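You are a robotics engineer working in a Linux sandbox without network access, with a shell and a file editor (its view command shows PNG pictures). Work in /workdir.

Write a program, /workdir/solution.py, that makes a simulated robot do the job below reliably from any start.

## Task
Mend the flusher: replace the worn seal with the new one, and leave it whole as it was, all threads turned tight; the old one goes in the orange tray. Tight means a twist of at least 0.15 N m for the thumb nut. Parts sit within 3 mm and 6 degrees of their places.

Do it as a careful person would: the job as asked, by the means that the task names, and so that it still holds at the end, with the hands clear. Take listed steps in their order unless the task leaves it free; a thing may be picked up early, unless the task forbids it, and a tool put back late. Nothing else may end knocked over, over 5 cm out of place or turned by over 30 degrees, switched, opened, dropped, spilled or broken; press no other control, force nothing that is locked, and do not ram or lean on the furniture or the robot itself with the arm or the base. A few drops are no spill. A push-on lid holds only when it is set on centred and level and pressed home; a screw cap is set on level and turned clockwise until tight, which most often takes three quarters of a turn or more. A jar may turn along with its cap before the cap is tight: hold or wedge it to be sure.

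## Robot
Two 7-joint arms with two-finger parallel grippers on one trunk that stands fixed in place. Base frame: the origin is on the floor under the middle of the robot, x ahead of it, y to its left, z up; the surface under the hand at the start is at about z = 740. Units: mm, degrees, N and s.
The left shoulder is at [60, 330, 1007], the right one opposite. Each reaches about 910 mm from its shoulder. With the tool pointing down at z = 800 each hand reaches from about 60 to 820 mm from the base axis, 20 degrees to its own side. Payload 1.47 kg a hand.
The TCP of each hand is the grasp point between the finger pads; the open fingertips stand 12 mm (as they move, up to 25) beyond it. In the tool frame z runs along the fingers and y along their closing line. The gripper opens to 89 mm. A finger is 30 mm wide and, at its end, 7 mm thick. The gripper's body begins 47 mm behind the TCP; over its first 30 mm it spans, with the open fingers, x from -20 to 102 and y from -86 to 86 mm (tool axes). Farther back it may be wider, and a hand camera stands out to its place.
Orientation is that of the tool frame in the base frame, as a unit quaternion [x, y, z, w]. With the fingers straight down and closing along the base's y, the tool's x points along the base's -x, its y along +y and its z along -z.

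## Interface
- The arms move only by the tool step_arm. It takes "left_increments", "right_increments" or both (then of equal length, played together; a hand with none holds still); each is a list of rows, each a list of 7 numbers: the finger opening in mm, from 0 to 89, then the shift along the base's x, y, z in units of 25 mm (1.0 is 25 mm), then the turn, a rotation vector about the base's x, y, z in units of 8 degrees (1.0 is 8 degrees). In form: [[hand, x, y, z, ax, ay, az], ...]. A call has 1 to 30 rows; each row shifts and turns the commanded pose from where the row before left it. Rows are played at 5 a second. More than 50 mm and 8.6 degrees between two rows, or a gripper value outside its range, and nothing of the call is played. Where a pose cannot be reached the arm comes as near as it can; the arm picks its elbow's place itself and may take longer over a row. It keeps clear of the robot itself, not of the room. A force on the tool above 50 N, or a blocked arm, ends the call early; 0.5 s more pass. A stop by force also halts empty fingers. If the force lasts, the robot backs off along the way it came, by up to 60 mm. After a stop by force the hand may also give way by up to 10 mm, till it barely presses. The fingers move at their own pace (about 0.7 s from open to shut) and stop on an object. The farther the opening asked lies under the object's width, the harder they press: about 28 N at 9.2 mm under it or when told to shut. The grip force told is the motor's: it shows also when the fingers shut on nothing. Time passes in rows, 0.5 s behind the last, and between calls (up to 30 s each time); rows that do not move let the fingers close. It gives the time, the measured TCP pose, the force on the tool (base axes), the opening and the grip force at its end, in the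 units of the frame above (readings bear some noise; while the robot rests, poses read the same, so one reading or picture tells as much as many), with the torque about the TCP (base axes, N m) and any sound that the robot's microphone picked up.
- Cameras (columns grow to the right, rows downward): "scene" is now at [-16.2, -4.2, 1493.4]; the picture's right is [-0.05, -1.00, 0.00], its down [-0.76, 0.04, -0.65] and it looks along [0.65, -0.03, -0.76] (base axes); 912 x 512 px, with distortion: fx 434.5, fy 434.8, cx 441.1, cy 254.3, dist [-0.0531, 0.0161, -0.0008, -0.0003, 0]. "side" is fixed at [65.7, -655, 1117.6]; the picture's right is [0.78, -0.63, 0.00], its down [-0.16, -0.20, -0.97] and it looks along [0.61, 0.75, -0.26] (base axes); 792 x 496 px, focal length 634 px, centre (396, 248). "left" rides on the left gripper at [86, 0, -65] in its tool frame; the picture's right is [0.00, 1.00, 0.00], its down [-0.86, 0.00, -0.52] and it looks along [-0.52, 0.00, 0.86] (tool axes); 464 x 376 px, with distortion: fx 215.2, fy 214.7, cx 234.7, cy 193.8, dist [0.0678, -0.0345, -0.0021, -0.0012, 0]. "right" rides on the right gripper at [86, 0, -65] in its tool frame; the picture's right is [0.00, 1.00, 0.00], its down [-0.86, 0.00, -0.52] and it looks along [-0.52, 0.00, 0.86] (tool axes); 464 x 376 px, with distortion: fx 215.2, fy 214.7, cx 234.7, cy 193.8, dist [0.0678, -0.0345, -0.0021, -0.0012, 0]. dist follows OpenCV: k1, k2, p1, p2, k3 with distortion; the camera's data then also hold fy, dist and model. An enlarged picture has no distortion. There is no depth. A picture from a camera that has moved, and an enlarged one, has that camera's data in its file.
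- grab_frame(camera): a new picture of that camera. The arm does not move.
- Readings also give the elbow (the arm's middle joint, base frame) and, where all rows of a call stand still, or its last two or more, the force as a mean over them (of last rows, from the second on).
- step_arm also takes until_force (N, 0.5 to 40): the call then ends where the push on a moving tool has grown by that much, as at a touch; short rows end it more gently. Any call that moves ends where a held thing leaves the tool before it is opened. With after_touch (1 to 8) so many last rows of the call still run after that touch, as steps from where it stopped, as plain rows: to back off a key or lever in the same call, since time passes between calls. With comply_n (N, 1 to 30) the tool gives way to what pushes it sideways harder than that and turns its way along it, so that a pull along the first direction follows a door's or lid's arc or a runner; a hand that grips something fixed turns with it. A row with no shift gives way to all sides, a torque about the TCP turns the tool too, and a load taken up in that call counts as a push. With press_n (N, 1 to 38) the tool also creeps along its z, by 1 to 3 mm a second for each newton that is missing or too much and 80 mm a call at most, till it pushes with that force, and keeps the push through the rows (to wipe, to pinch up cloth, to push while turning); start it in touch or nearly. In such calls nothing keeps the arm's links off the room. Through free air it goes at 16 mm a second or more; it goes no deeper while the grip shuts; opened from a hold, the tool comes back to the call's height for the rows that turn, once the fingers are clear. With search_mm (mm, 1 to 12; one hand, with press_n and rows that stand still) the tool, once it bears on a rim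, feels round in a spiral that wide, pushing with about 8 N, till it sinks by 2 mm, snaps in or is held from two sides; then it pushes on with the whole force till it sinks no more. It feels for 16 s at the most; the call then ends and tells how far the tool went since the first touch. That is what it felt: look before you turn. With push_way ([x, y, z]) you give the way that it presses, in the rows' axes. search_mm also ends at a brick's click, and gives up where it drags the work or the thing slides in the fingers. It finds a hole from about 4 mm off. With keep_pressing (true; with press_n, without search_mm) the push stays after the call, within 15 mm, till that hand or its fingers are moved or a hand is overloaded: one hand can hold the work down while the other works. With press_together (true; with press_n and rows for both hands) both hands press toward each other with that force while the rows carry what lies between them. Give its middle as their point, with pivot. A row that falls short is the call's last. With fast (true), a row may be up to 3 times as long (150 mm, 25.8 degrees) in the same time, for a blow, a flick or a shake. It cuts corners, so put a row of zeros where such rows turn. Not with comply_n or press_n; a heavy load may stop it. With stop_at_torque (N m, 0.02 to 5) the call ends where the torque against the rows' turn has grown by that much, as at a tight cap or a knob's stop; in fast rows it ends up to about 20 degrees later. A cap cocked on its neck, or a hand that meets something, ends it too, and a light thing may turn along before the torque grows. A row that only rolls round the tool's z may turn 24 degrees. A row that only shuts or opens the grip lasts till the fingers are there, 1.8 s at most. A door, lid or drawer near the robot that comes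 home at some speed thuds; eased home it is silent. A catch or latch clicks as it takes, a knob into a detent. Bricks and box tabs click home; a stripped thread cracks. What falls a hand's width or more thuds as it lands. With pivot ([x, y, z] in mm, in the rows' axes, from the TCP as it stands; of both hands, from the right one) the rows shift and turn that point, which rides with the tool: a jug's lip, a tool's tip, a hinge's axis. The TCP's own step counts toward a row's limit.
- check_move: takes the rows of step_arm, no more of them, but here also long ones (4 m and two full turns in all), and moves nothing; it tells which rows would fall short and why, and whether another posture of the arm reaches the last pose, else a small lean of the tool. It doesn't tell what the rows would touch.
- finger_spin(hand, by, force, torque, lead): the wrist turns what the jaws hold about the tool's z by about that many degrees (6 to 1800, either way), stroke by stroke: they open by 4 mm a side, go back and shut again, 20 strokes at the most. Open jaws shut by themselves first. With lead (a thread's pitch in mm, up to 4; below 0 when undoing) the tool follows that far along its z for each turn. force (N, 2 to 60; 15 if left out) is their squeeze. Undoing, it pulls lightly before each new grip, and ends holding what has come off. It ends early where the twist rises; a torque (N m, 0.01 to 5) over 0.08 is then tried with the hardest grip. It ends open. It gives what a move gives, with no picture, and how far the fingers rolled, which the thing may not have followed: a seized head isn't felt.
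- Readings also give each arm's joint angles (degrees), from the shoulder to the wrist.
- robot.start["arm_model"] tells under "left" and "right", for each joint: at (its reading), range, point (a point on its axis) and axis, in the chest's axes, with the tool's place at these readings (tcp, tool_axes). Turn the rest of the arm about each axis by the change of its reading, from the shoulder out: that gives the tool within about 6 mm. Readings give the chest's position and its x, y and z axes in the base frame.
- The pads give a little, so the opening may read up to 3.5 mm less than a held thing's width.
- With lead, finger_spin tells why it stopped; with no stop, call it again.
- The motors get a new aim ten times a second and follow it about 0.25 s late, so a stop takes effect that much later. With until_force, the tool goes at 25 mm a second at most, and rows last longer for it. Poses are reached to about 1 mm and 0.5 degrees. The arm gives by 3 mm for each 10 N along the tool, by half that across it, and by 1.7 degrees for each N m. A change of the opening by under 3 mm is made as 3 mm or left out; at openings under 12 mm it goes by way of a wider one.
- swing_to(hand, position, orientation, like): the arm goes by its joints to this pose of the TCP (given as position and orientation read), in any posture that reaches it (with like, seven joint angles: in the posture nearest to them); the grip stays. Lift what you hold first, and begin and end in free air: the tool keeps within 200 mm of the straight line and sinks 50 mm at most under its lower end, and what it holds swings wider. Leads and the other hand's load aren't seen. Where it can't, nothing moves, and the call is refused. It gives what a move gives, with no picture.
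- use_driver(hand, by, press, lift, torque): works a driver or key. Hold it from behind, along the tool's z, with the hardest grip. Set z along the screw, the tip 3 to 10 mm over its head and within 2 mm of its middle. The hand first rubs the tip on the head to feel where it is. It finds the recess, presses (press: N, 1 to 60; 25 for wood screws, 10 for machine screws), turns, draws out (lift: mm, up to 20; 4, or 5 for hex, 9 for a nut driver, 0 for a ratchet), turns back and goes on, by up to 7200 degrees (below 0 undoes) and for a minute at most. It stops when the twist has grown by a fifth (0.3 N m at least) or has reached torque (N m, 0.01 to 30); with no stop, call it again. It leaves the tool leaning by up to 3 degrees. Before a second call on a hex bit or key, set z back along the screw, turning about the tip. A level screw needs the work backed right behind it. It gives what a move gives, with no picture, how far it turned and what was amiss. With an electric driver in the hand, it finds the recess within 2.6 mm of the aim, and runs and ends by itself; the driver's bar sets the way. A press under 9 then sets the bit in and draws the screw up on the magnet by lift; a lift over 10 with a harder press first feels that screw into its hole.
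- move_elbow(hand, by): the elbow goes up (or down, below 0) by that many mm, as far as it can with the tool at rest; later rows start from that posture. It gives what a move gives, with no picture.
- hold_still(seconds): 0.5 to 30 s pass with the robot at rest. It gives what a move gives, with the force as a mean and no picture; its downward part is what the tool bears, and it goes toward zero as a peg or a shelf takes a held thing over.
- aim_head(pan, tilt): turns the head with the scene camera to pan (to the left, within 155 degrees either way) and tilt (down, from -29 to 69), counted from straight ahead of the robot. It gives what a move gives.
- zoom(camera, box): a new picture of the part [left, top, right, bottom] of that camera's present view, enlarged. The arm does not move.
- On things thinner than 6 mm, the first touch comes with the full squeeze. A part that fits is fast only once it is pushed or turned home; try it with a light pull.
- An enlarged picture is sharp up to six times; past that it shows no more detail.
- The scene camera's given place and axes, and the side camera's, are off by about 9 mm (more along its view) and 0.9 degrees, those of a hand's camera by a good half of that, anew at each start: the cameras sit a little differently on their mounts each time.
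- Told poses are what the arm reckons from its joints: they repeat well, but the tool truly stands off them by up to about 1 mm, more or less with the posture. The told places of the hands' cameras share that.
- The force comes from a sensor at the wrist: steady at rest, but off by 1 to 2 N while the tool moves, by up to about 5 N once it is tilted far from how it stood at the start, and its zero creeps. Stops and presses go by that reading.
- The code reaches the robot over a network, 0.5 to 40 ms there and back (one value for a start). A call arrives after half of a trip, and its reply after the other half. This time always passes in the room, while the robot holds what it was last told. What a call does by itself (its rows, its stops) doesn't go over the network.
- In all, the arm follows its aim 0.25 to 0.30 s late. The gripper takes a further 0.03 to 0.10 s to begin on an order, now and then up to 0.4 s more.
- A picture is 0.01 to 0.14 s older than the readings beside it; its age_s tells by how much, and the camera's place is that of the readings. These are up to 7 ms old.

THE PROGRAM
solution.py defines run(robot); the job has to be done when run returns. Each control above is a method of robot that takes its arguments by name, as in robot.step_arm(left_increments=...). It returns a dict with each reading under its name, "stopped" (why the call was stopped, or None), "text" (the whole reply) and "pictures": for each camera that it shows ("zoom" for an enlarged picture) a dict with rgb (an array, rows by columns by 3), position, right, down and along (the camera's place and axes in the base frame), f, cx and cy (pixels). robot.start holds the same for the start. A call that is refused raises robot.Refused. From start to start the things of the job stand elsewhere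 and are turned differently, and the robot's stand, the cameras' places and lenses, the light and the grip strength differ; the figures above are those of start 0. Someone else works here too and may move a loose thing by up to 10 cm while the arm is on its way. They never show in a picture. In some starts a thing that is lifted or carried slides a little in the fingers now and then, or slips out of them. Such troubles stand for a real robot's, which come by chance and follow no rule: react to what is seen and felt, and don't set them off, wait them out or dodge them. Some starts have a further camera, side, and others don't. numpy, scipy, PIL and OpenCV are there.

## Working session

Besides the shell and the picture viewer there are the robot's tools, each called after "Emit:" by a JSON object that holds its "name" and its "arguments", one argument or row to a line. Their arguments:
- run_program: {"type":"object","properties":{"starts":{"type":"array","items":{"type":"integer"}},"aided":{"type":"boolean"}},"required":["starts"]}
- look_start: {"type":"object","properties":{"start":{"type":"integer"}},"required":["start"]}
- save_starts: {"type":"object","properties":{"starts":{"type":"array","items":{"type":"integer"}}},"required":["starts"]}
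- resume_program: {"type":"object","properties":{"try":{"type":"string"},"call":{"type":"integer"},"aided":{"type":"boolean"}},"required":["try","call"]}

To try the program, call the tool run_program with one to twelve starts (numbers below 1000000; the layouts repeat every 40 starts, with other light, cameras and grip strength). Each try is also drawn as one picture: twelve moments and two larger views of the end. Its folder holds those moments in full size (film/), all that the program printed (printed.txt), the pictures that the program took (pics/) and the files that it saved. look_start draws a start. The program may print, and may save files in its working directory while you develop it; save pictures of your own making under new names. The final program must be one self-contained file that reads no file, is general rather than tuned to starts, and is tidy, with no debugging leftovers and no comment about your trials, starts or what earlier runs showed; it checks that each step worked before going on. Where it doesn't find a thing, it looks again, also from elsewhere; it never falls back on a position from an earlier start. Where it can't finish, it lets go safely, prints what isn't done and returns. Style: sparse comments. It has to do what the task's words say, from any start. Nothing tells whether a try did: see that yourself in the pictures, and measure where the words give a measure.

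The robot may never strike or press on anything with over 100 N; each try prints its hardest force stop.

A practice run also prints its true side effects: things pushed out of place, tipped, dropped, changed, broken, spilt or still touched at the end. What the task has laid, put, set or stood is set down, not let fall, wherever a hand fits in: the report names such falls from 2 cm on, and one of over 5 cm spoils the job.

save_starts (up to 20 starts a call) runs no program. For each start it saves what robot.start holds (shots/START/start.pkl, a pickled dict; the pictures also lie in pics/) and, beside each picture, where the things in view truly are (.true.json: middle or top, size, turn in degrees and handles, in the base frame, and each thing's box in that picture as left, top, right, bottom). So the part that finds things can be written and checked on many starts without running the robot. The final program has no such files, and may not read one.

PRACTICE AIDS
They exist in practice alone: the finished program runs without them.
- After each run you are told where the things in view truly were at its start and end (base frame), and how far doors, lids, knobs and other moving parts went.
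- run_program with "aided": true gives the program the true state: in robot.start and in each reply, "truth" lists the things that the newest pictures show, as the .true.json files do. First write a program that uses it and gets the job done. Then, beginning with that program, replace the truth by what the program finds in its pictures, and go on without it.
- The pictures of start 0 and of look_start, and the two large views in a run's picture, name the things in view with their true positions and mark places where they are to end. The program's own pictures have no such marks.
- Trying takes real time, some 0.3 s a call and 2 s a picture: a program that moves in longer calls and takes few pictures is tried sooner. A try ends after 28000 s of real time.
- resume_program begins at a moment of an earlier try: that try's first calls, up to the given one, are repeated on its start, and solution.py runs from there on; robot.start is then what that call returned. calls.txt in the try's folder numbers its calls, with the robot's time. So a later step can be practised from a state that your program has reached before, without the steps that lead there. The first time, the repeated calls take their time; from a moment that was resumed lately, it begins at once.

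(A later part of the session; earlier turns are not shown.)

View /workdir/dev/m413.png

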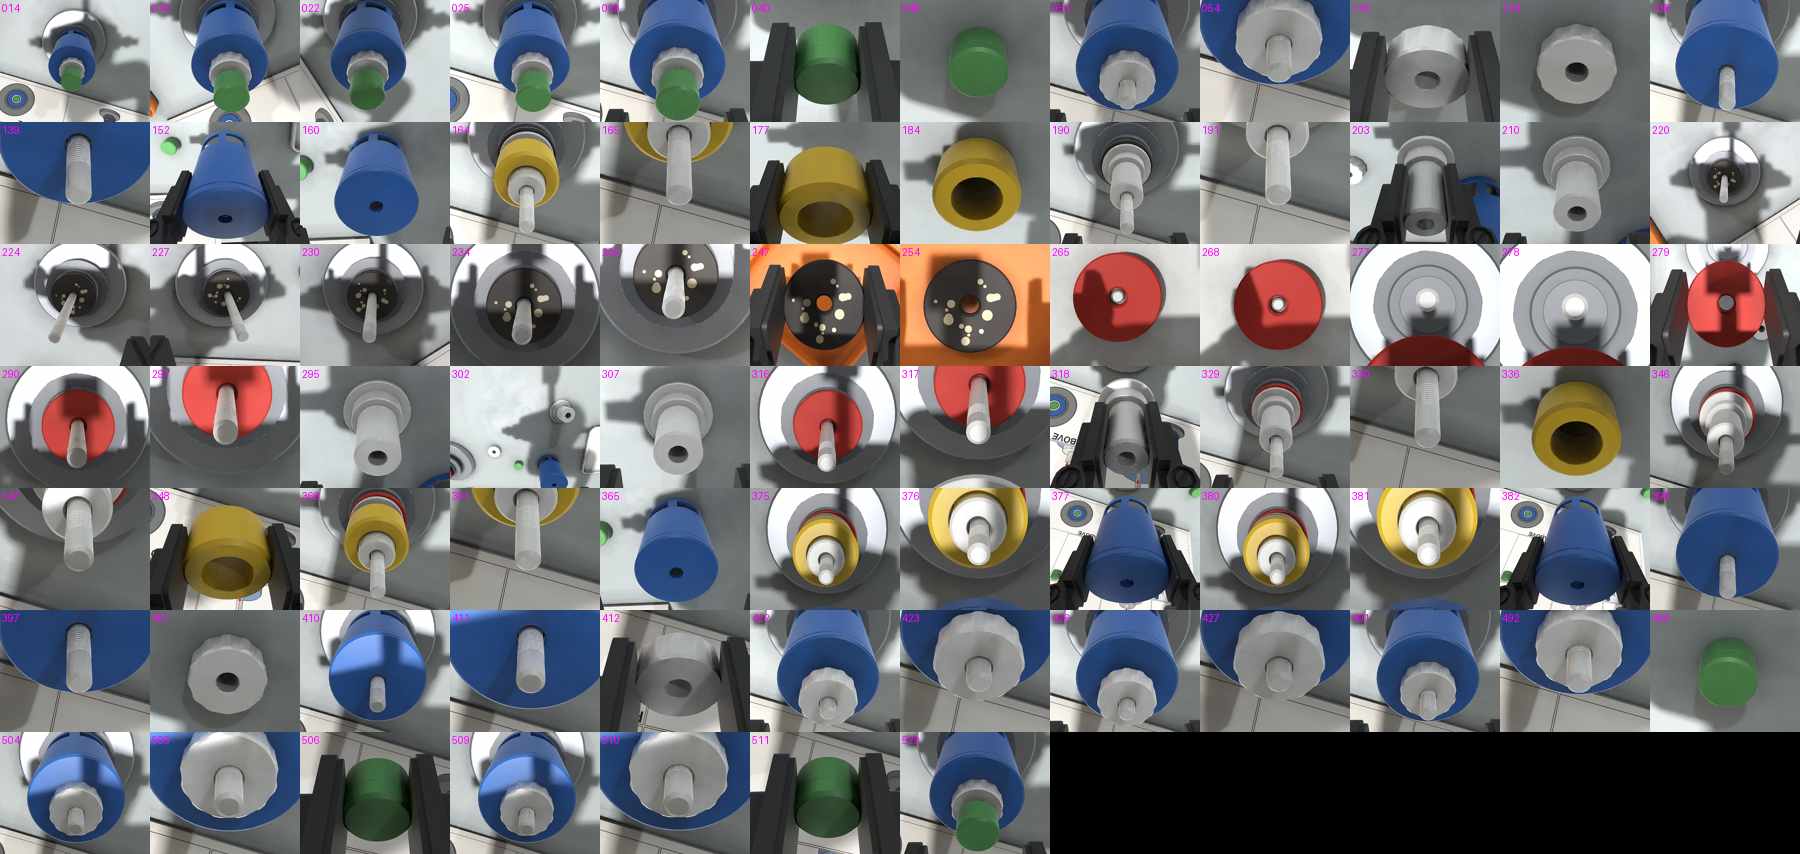

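View /workdir/dev/m398.png

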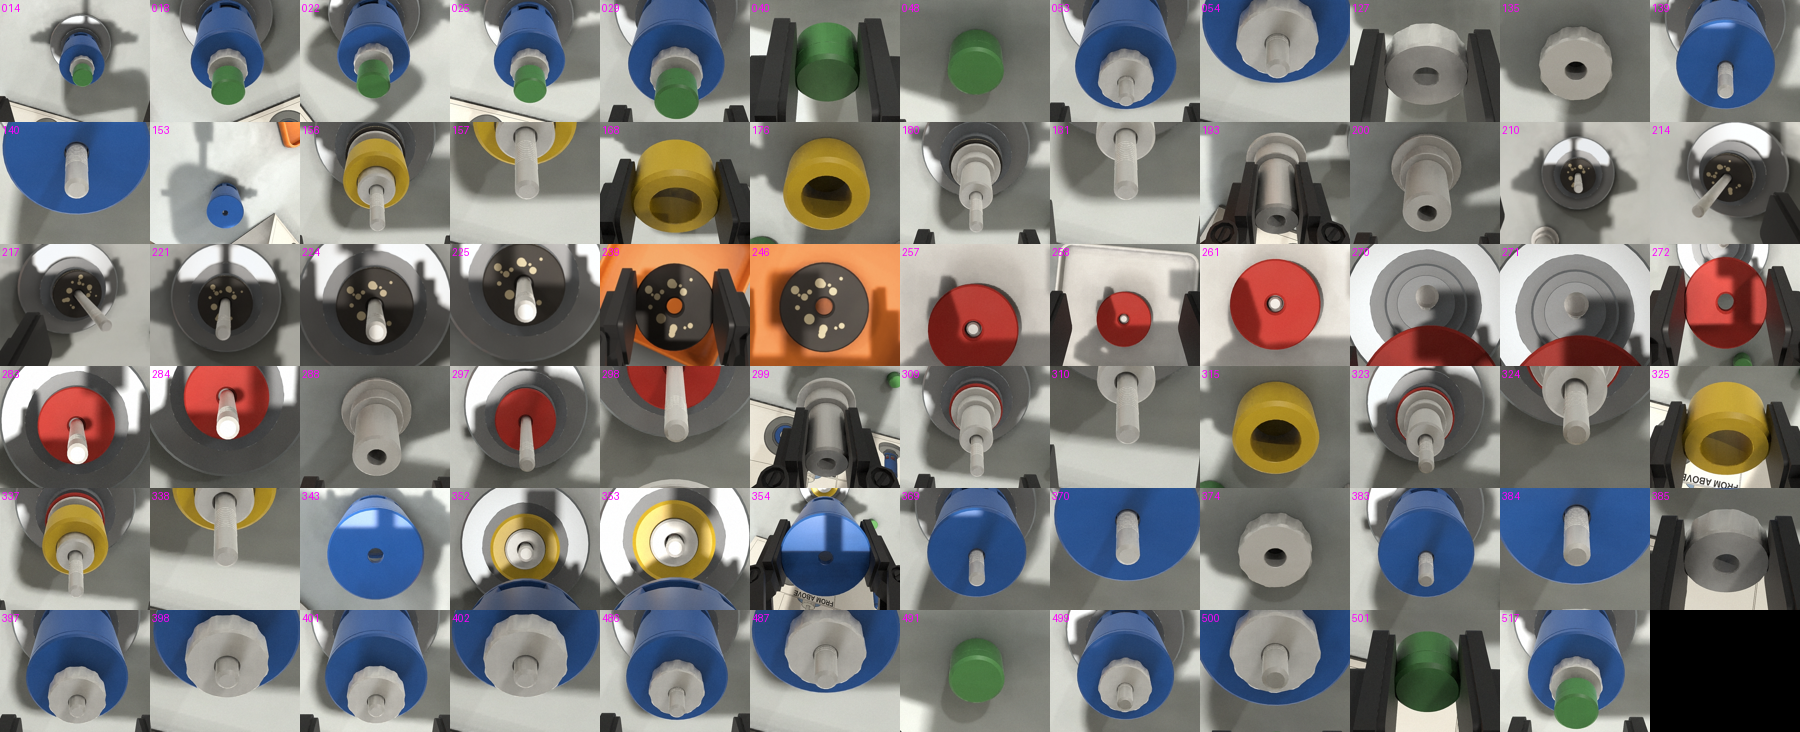

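View /workdir/dev/m410.png

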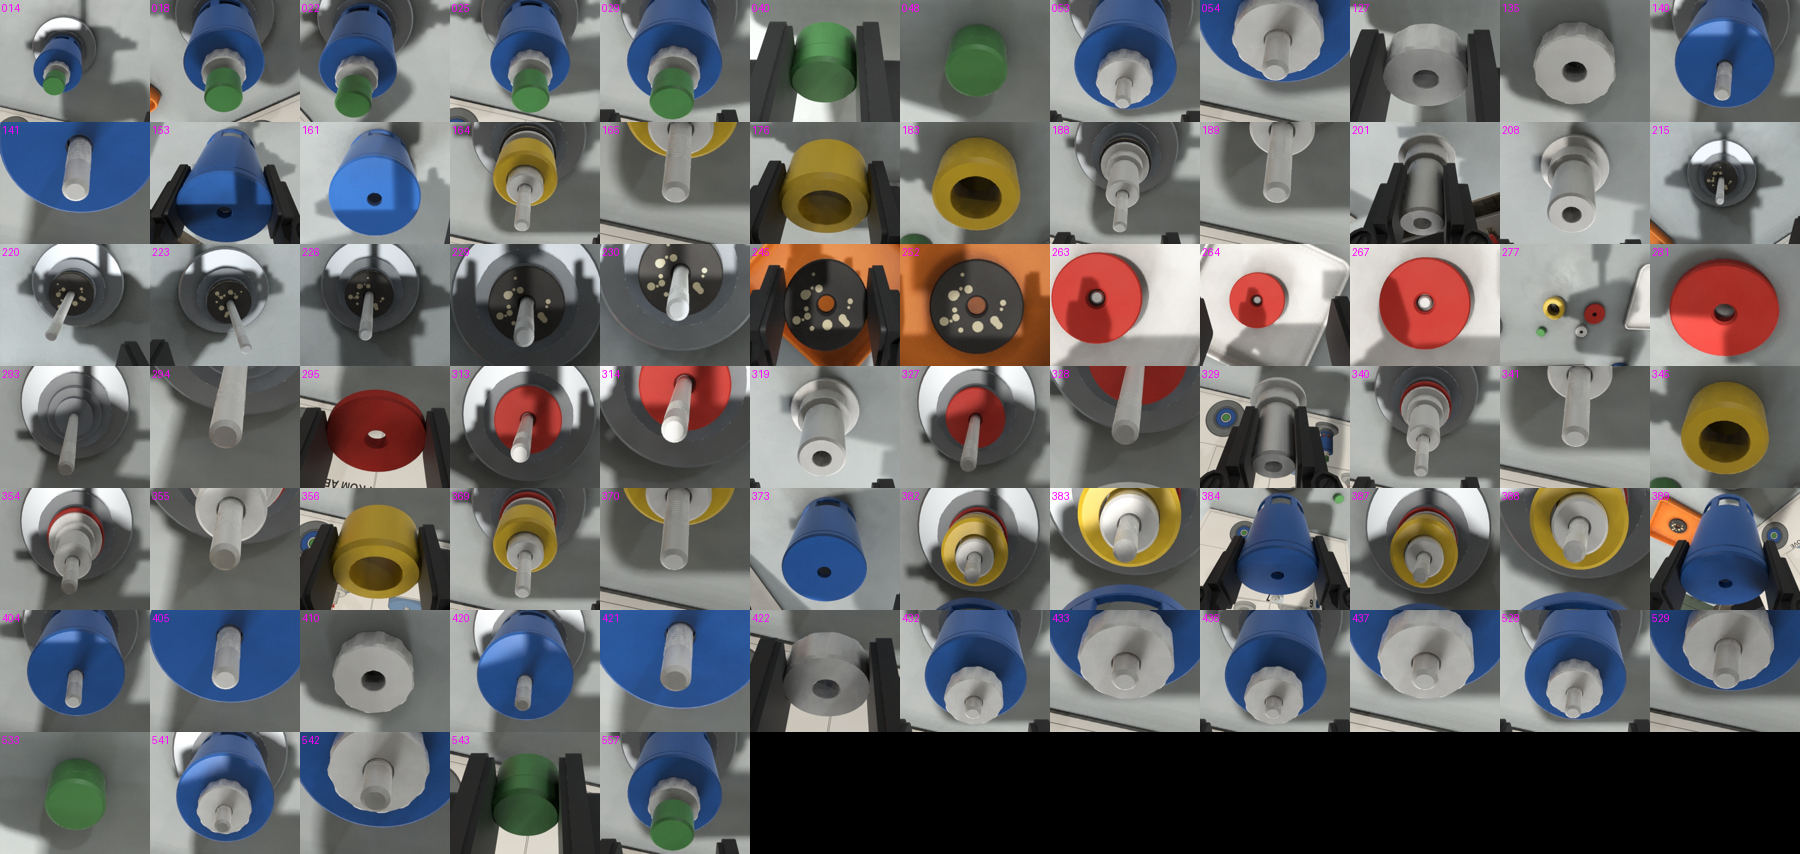

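View /workdir/dev/m377.png

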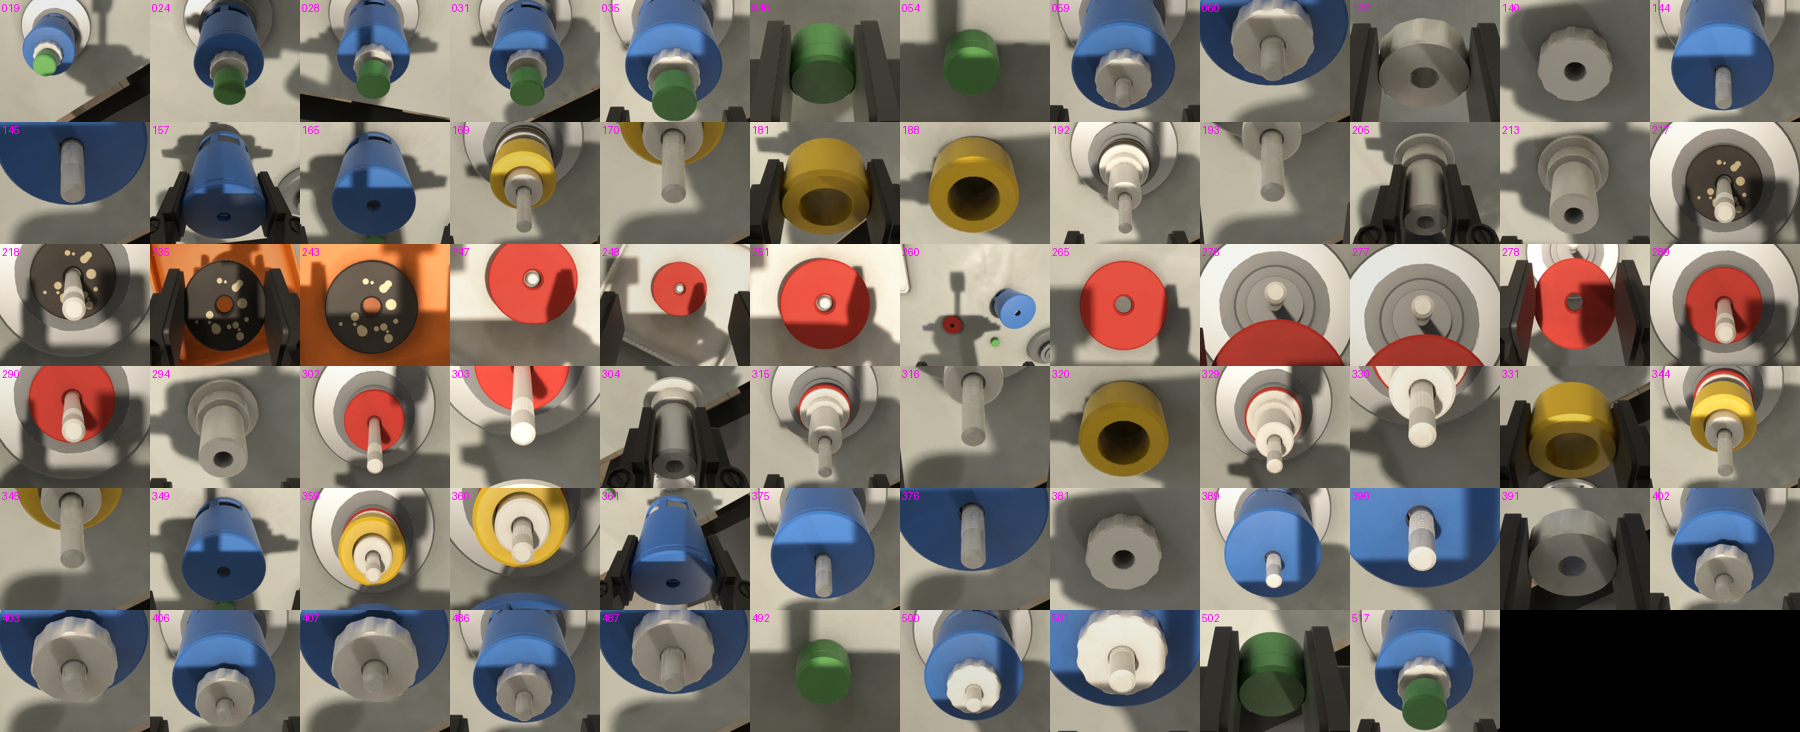

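View /workdir/dev/m379.png

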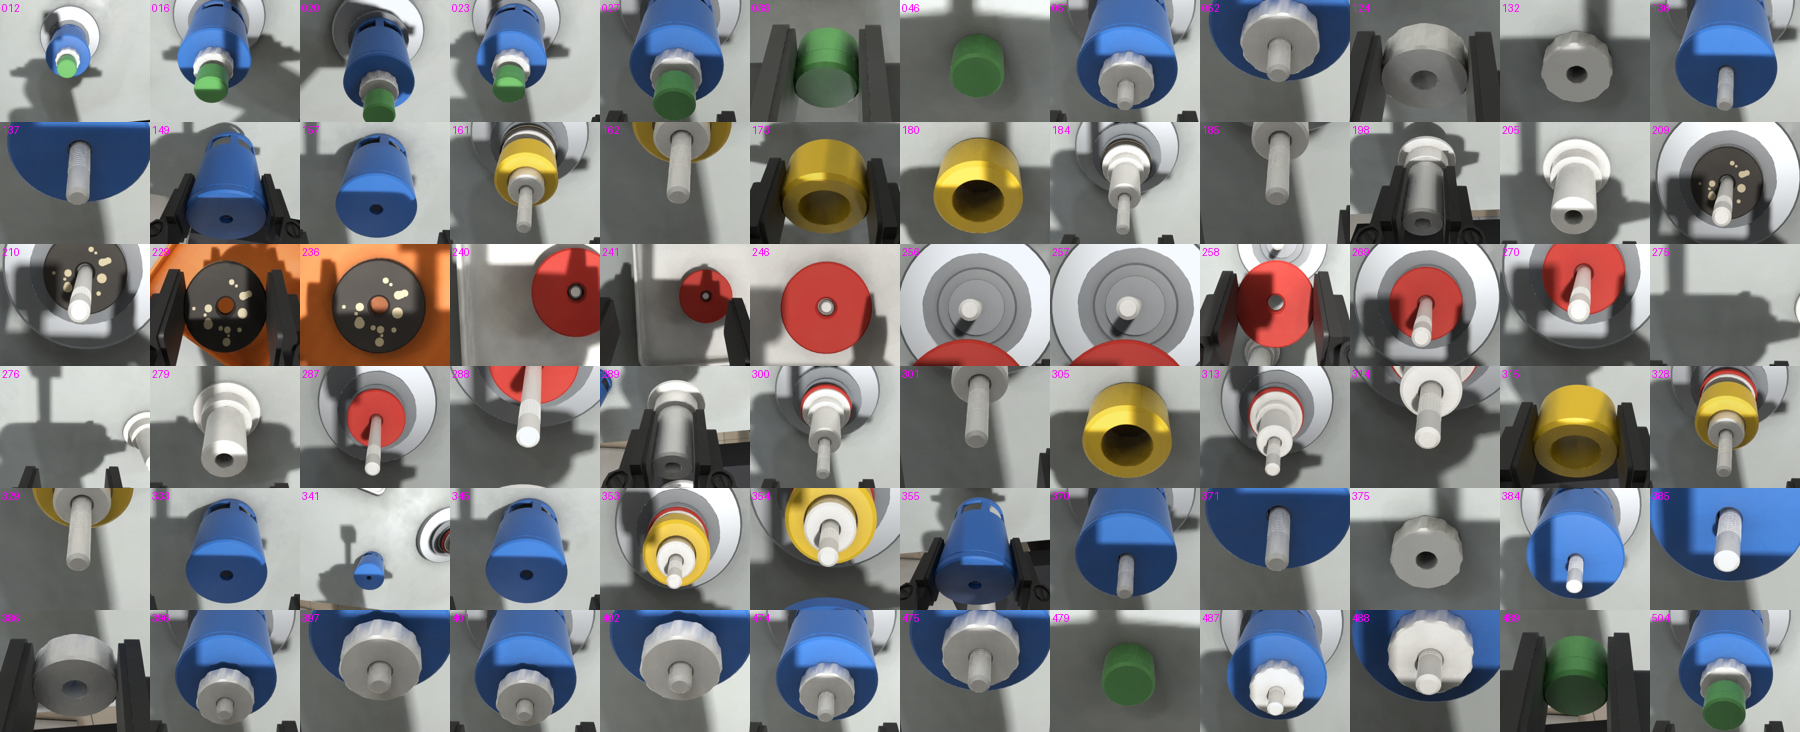

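```bash
cd /workdir/dev; cat p2_arm.py; cat build.py; cat dbg.py
```

```text
from p1_vision import *  #D


# ---------------------------------------------------------------- arms

class Trouble(Exception):
    """A step didn't work; it can be tried again."""


class Lost(Trouble):
    """A part isn't where it was thought to be."""


Pose = namedtuple("Pose", "place axes")


def tool(heading, tilt=0.0):
    """Fingers down and leaning by tilt towards the heading, on which side the camera is."""
    return turn(heading * UP) @ np.diag([1.0, -1.0, -1.0]) @ turn([0, tilt, 0])


def heading_of(pose):
    return float(np.degrees(np.arctan2(pose.axes[0, 1], -pose.axes[1, 1])))


def raised(pose, z):
    return Pose(pose.place + z * UP, pose.axes)


def between(a, b, share):
    return Pose(a.place + share * (b.place - a.place), turn(share * rotvec(b.axes @ a.axes.T)) @ a.axes)


def angle(a, b):
    return float(np.linalg.norm(rotvec(b.axes @ a.axes.T)))


def hand_balls(opening):
    """The hand as balls (x, y, z, radius) in the tool frame."""
    tip, half = fingertip(opening), opening / 2
    balls = [(0, 0, -71, 24), (0, 0, -160, 48), (0, 0, -220, 52), (85, 0, -80, 25), (55, 0, -115, 22),
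             (-45, 0, -115, 26)]
    for s in (1, -1):
        for back, r in ((4, 4), (13, 5), (25, 7), (42, 10)):
            balls += [(x, s * (half + r), tip - back, r) for x in (r - 15, 0, 15 - r)]
        balls += [(0, s * (half + 20), tip - 65, 21), (0, s * 35, -71, 24), (0, s * 25, -110, 42)]
    return np.array(balls, float)


def enlarged(robot, camera, view, points):
    """A picture of that part of the view which holds the points."""
    pixels = np.clip(view.project(points), 0, view.size)
    low, high = pixels.min(0), pixels.max(0)
    half = np.clip(((high - low) / view.size).max(), 1 / 6, 1) * view.size / 2
    middle = np.clip((low + high) / 2, half, view.size - half)
    box = [int(round(n)) for n in (*(middle - half), *(middle + half))]
    return robot.zoom(camera=camera, box=box)["pictures"]["zoom"]


class Arm:
    def __init__(self, robot, side):
        self.robot, self.side = robot, side
        model = robot.start["arm_model"][side]
        joints = np.array(model["point"])
        self.shoulder = robot.start["chest position"] + joints[1] @ np.array(robot.start["chest axes"])
        self.upper, self.fore = np.linalg.norm(joints[[3, 5]] - joints[[1, 3]], axis=1)
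        hand = model["tcp"] - joints[5]
        self.drop, self.jut = abs(hand @ model["axis"][6]), np.linalg.norm(np.cross(hand, model["axis"][6]))
        self.swivel = round(model["axis"][0][2])
        self.read(robot.start)
        self.aim, self.opening = self.told, min(self.width, 89.0)
        self.lens = View(robot.start["pictures"][side])
        place, axes = self.told
        self.lens_pose = Pose((self.lens.told - place) @ axes, axes.T @ self.lens.told_axes)
        self.mount = np.zeros(6)
        self.calibrated = self.fell_short = False
        self.part = None
        self.hold = None

    def read(self, reply):
        side = self.side
        self.told = Pose(np.array(reply[side + "_position"], float),
                         Rotation.from_quat(reply[side + "_orientation"]).as_matrix())
        self.force = np.array(reply[side + "_ft_force"], float)
        self.torque = np.array(reply[side + "_wrist_torque"], float)
        self.width = reply[side + "_gripper_width"]
        self.elbow = np.array(reply[side + "_elbow"], float)
        self.joints = np.array(reply[side + "_joint angles"], float)
        self.stopped = reply.get("stopped") or ""
        self.text, self.settled = reply["text"], False

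    def heading(self, point):
        return float(np.degrees(np.arctan2(*(point - self.shoulder)[1::-1])))

    def skeleton(self, pose):
        """Elbow and wrist with the elbow up, and how much reach is to spare."""
        along = pose.axes[:, 2]
        flange = pose.place - self.drop * along
        wrist = flange - self.jut * unit(np.cross(along, np.cross(at(flange - self.shoulder, 0), -UP)))
        length = np.linalg.norm(wrist - self.shoulder)
        way = (wrist - self.shoulder) / length
        out = (self.upper ** 2 - self.fore ** 2 + length ** 2) / (2 * length)
        elbow = self.shoulder + out * way + np.sqrt(max(self.upper ** 2 - out ** 2, 0)) * unit(UP - way[2] * way)
        return elbow, wrist, min(self.upper + self.fore - length, apart(wrist, self.shoulder) - 130)

    def balls(self, pose, opening):
        """Hand and forearm. With the two nearly in line, the wrist may stand on any side of the hand."""
        elbow, wrist, _ = self.skeleton(pose)
        hand = hand_balls(opening)
        hand[:, :3] = pose.place + hand[:, :3] @ pose.axes.T
        flange, bend = pose.place - self.drop * pose.axes[:, 2], np.cross(unit(wrist - elbow), pose.axes[:, 2])
        centres = [*np.linspace(elbow, wrist, 9), wrist + 45 * unit(bend), wrist - 45 * unit(bend), flange]
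        radii = [60] * 11 + [np.interp(np.linalg.norm(bend), [0.55, 0.75], [self.jut + 95, 50])]
        return np.vstack([hand, np.column_stack([centres, radii])])

    def row(self, start, end, count=1):
        shift, spin = end.place - start.place, rotvec(end.axes @ start.axes.T)
        return [float(n) for n in (self.opening, *(shift / count / 25), *(spin / count / 8))]

    def can_follow(self, path):
        """Whether there is a path, and the joints allow it from the present posture."""
        if not path:
            return path is not None
        rows = [self.row(a, b) for a, b in zip([self.aim, *path], path)]
        return "fall short" not in self.robot.check_move(**{self.side + "_increments": rows})["text"]

    def play(self, goal, step, **options):
        """A straight move of the aim, in rows of step mm; tells whether it ran to its end."""
        while True:
            shift, spin = goal.place - self.aim.place, rotvec(goal.axes @ self.aim.axes.T)
            count = int(max(1, np.ceil(np.linalg.norm(shift) / step - 1e-6), np.ceil(np.linalg.norm(spin) / 8)))
            rows = [self.row(self.aim, goal, count)] * min(count, 30)
            self.read(self.robot.step_arm(**{self.side + "_increments": rows}, **options))
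            due = between(self.aim, goal, min(30 / count, 1))
            if not self.stopped and (np.linalg.norm(self.told.place - due.place) > 7 or angle(self.told, due) > 4):
                self.stopped, self.fell_short = "fell short", True
            if self.stopped or count <= 30:
                break
            self.aim = self.told
        on_line = self.aim.place + unit(shift) * ((self.told.place - self.aim.place) @ unit(shift))
        if not self.stopped:
            self.aim = goal
        elif np.linalg.norm(on_line - self.told.place) < 2 and np.linalg.norm(spin) < 1:
            self.aim = Pose(on_line, goal.axes)
        else:
            self.aim = self.told
        self.check_hold()
        return not self.stopped

    def held(self):
        """Where the held part's base and axis are."""
        return self.told.place + self.told.axes @ self.hold.base, self.told.axes @ self.hold.axis

    def check_hold(self):
        if self.part and self.width < self.part.width - 8:
            part, self.part = self.part, None
            part.lose(self.held()[0])
            raise Lost(f"the {part.name} isn't in the hand")

    def correct_aim(self):
        """In free air a small gap between aim and reading is mostly noise, a large one isn't."""
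        large = np.linalg.norm(self.told.place - self.aim.place) > 1.5 or angle(self.told, self.aim) > 1
        self.aim = between(self.aim, self.told, 1.0 if large else 0.25)

    def move(self, goal, step=40.0):
        """A move through free air."""
        if self.skeleton(goal)[2] < 2 < self.skeleton(self.aim)[2]:
            raise Trouble(f"the {self.side} arm doesn't reach")
        if not self.play(goal, step):
            raise Trouble(f"the {self.side} arm didn't get where it was sent ({self.stopped})")
        self.correct_aim()

    def feel(self, goal, force=4.0, step=5.0):
        """A slow move that ends at a touch; tells whether it got through untouched."""
        return self.play(goal, step, until_force=force)

    def touch(self, goal, force, step=1.2):
        """Tells whether the hand met something on the way; the end of its reach doesn't count."""
        return not self.feel(goal, force, step) and self.stopped != "fell short"

    def grip(self, opening):
        self.opening = float(np.clip(opening, 0, 89))
        self.play(self.aim, 1.0)

    def let_go(self, opening):
        self.part = None
        self.grip(opening)

    def settle(self):
        """The hand still creeps when a move ends."""
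        if not self.settled:
            self.read(self.robot.hold_still(seconds=0.5))
            self.settled = True
            self.correct_aim()
            self.check_hold()

    def spin(self, **options):
        self.read(self.robot.finger_spin(hand=self.side, **options))
        self.aim, self.opening = self.told, min(self.width, 89.0)

    def twisted(self):
        return abs(self.joints[2]) > 95 or abs(self.joints[4]) > 110

    def easy_posture(self, goal):
        """The elbow up and the wrist in the middle of its range."""
        return [self.swivel * self.heading(goal.place), -20.0, 0.0, 100.0, 0.0, 90.0, 0.0]

    def swing(self, goal):
        self.read(self.robot.swing_to(hand=self.side, position=goal.place.tolist(), like=self.easy_posture(goal),
                                      orientation=Rotation.from_matrix(goal.axes).as_quat().tolist()))
        self.aim, self.fell_short = self.told, False

    def lift_elbow(self):
        if self.skeleton(self.told)[0][2] - self.elbow[2] > 25:
            self.read(self.robot.move_elbow(hand=self.side, by=300))
            self.aim = self.told

    def look(self, points=None):
        """A view from the hand's camera, enlarged to the points if some are given."""
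        self.settle()
        if points is None:
            picture = self.robot.grab_frame(camera=self.side)["pictures"][self.side]
        else:
            self.lens.told = self.told.place + self.told.axes @ self.lens_pose.place
            self.lens.told_axes = self.told.axes @ self.lens_pose.axes
            self.lens.set_mount(self.mount)
            picture = enlarged(self.robot, self.side, self.lens, points)
        view = View(picture, self.mount)
        view.fingers = (*self.told, self.width)
        if self.part:
            view.load = (self.part.shape, *self.held())
        return view
"""build.py [final] | build.py resume RUN CALL [code]"""
import sys,re,pickle,zlib,base64
final='final' in sys.argv
out=[]
for f in ('p1_vision','p2_arm','p3_plan','p4_job'):
    for l in open(f'/workdir/dev/{f}.py').read().split('\n'):
        if re.match(r'from (p\d_\w+|dbg) import',l): continue
        if final and l.rstrip().endswith('#D'): continue
        out.append(l)
s='\n'.join(out)
s=re.sub(r'\n{4,}','\n\n\n',s)
if not final:
    dbg=open('/workdir/dev/dbg.py').read()
    if 'resume' in sys.argv:
        from off import states
        items=[]
        for run,calls in zip(sys.argv[2].split('+'),sys.argv[3].split('+')):
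            base,ds=states(run)
            items+=[(base,[d for d in ds if d['n']==int(c)][0],sys.argv[4] if len(sys.argv)>4 else '') for c in calls.split(',')]
        blob=base64.b64encode(zlib.compress(pickle.dumps(items))).decode()
        dbg=dbg.replace('RESUME=None',f'import pickle,zlib,base64\nRESUME=pickle.loads(zlib.decompress(base64.b64decode("{blob}")))')
    if 'hook' in sys.argv: dbg=dbg.replace('HOOK=None','HOOK='+repr(sys.argv[2].split(',')))
    s=s.replace('UP = np.array',dbg+'\nUP = np.array',1)
open('/workdir/solution.py','w').write(s.rstrip()+'\n')
compile(s,'solution.py','exec')
print(len(s.split('\n')),'lines')
import numpy as np, time
np.set_printoptions(precision=1,suppress=True,linewidth=250)
S={'t':0,'truth':{},'n':0,'t0':time.time(),'lines':[]}
def log(*a):
    S['lines'].append(' '.join([f"[{S['n']} {S['t']:.0f}s]"]+[str(x).replace('array','').replace('np.float64','') for x in a]))
    with open('log.txt','a') as f: f.write(S['lines'][-1]+'\n')
def err(name,p,part=None):
    t=S['truth'].get(name)
    if t is None: return f'at {np.round(p,1)}'
    c=np.array(t.get('centre',t.get('top')),float)
    if part is not None: c[2]-=part.shape.height/2
    d=np.array(p)-c
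    return f"err {np.round(d if part is not None else d[:2],1)}"+(f" tilt {t['tilt']}" if t.get('tilt') else '')
class Spy:
    def __init__(s,r):
        global RESUME
        if isinstance(RESUME,list): RESUME=min(RESUME,key=lambda x:sum(np.linalg.norm(a['told'][0]-r.start[k+'_position'])+abs(a['width']-r.start[k+'_gripper_width']) for k,a in x[1]['arms'].items()))
        s.r=r; s.start=RESUME[0]['start'] if RESUME else r.start; s.Refused=r.Refused; s.note(r.start)
    def note(s,r):
        S['t']=r.get('time_s',S['t'])
        for t in r.get('truth',[]) or []: S['truth'][t['name']]=t
    def __getattr__(s,n):
        f=getattr(s.r,n)
        def g(**k):
            r=f(**k); S['n']+=1; s.note(r)
            if n=='check_move':
                if 'short' in r['text']: log('      # CHECK',r['text'][:170])
                return r
            extra=[l for l in r['text'].split('\n') if l.strip() and not l.startswith(('left_','right_','chest','head','time_s','stopped')) and 'allow a turn' not in l]
            if n not in('zoom','grab_frame','aim_head'):
                h=k.get('hand') or ('left' if 'left_increments' in k else 'right')
                odd=r.get('stopped') and 'until_force' not in k
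                if extra or odd or n not in('step_arm','hold_still'):
                    log('      #',n,{a:b for a,b in k.items() if not isinstance(b,list)},'|',r.get('stopped'),extra,r[h+'_position'],r[h+'_gripper_width'],np.round(r[h+'_joint angles']))
                with open('trace.txt','a') as fh:
                    rows=k.get(h+'_increments') or [[0]*7]
                    fh.write(f"{S['n']} {S['t']} {n} {h} n{len(rows)} g{rows[0][0]:.0f} d{np.round(np.sum(rows,0)[1:4]*25,1)} p{r[h+'_position']} F{r[h+'_ft_force']} T{r[h+'_wrist_torque']} w{r[h+'_gripper_width']} j{np.round(r[h+'_joint angles'])} {r.get('stopped')} {extra}\n")
            return r
        return g

def keep(kind,view,**k):
    import pickle
    S['k']=S.get('k',0)+1
    d=dict(kind=kind,n=S['n'],rgb=view.rgb.astype(np.uint8),eye=view.eye,axes=view.axes,f=view.f,c=view.c,dist=view.dist,fingers=view.fingers,load=view.load and ([tuple(d) for d in view.load[0].drums],*view.load[1:]),**k)
    with open('views.pkl','ab') as f: pickle.dump(d,f)

RESUME=None
HOOK=None
def plain(job):
    P=('base','axis','last_seen','rests','offset','checked','fast','strayed')
    return dict(n=S['n'],job={k:getattr(job,k) for k in('flusher','tray','spares','bad_spots','false_finds')},arm=job.arm and job.arm.side,stack=[p.name for p in job.stack],
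        parts={p.name:{k:getattr(p,k) for k in P} for p in job.parts},
        arms={a.side:dict(aim=tuple(a.aim),told=tuple(a.told),opening=a.opening,width=a.width,mount=a.mount,calibrated=a.calibrated,part=a.part and a.part.name,hold=a.hold and tuple(a.hold)) for a in job.arms})
def save_state(job):
    import pickle
    if job.arm and not S.get('saved'):
        S['saved']=1
        st=dict(job.robot.start); st.pop('truth',None)
        st['pictures']={k:dict(v,rgb=np.zeros_like(v['rgb'])) for k,v in st['pictures'].items() if k in('left','right')}
        pickle.dump(dict(start=st,table=job.table,leaflet=job.leaflet),open('base.pkl','wb'))
    with open('states.pkl','ab') as f: pickle.dump(plain(job),f)
    log('STEP',[p.name for p in job.stack[-1:]],[a.part.name for a in job.arms if a.part])
    if HOOK and not S.get('hooked') and job.arm and not job.stack and job.discarded() and not any(a.part for a in job.arms):
        S['hooked']=1; arm=job.arm
        for n in HOOK:
            p=getattr(job,n.strip('_'))
            log('HOOK flips',p.name)
            try:
                p.base,p.axis=p.turned_over(p.base,p.axis); p.strayed=False
                for _ in range(8):
                    if arm.part:
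                        job.park(arm,arm)
                        if n.endswith('_'): break
                    elif lean(p.axis)<20: break
                    else: job.pick(p,[arm])
            except Trouble as t:
                log('HOOK trouble',t); p.strayed=True
                if arm.part: raise
                job.withdraw(arm)
        for p in [getattr(job,n.strip('_')) for n in HOOK]:
            if p.base is not None: p.lose(p.base)
        log('HOOK done')
        raise Lost('test')
def load_state(job,base,d,G):
    by={p.name:p for p in job.parts}
    job.note_places(d['job']['flusher'],d['job']['spares'],d['job']['tray'],base['table'],None); job.leaflet=base['leaflet']
    job.__dict__.update(d['job']); job.stack=[by[n] for n in d['stack']]
    for n,v in d['parts'].items(): by[n].__dict__.update(v)
    for a in job.arms:
        v=d['arms'][a.side]; a.__dict__.update(v)
        a.aim,a.told=G['Pose'](*v['aim']),G['Pose'](*v['told']); a.part=by.get(v['part']); a.hold=v['hold'] and G['Hold'](*v['hold'])
        if a.side==d['arm']: job.arm=a
def restore(job,G):
    if RESUME:
        base,d,code=RESUME
        load_state(job,base,d,G); S['n']=d['n']
        r=job.robot.hold_still(seconds=0.5)
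        for a in job.arms: a.read(r)
        try: exec(code,dict(G,job=job,arm=job.arm,robot=job.robot))
        except G['Trouble'] as t: log('induced',t)
```

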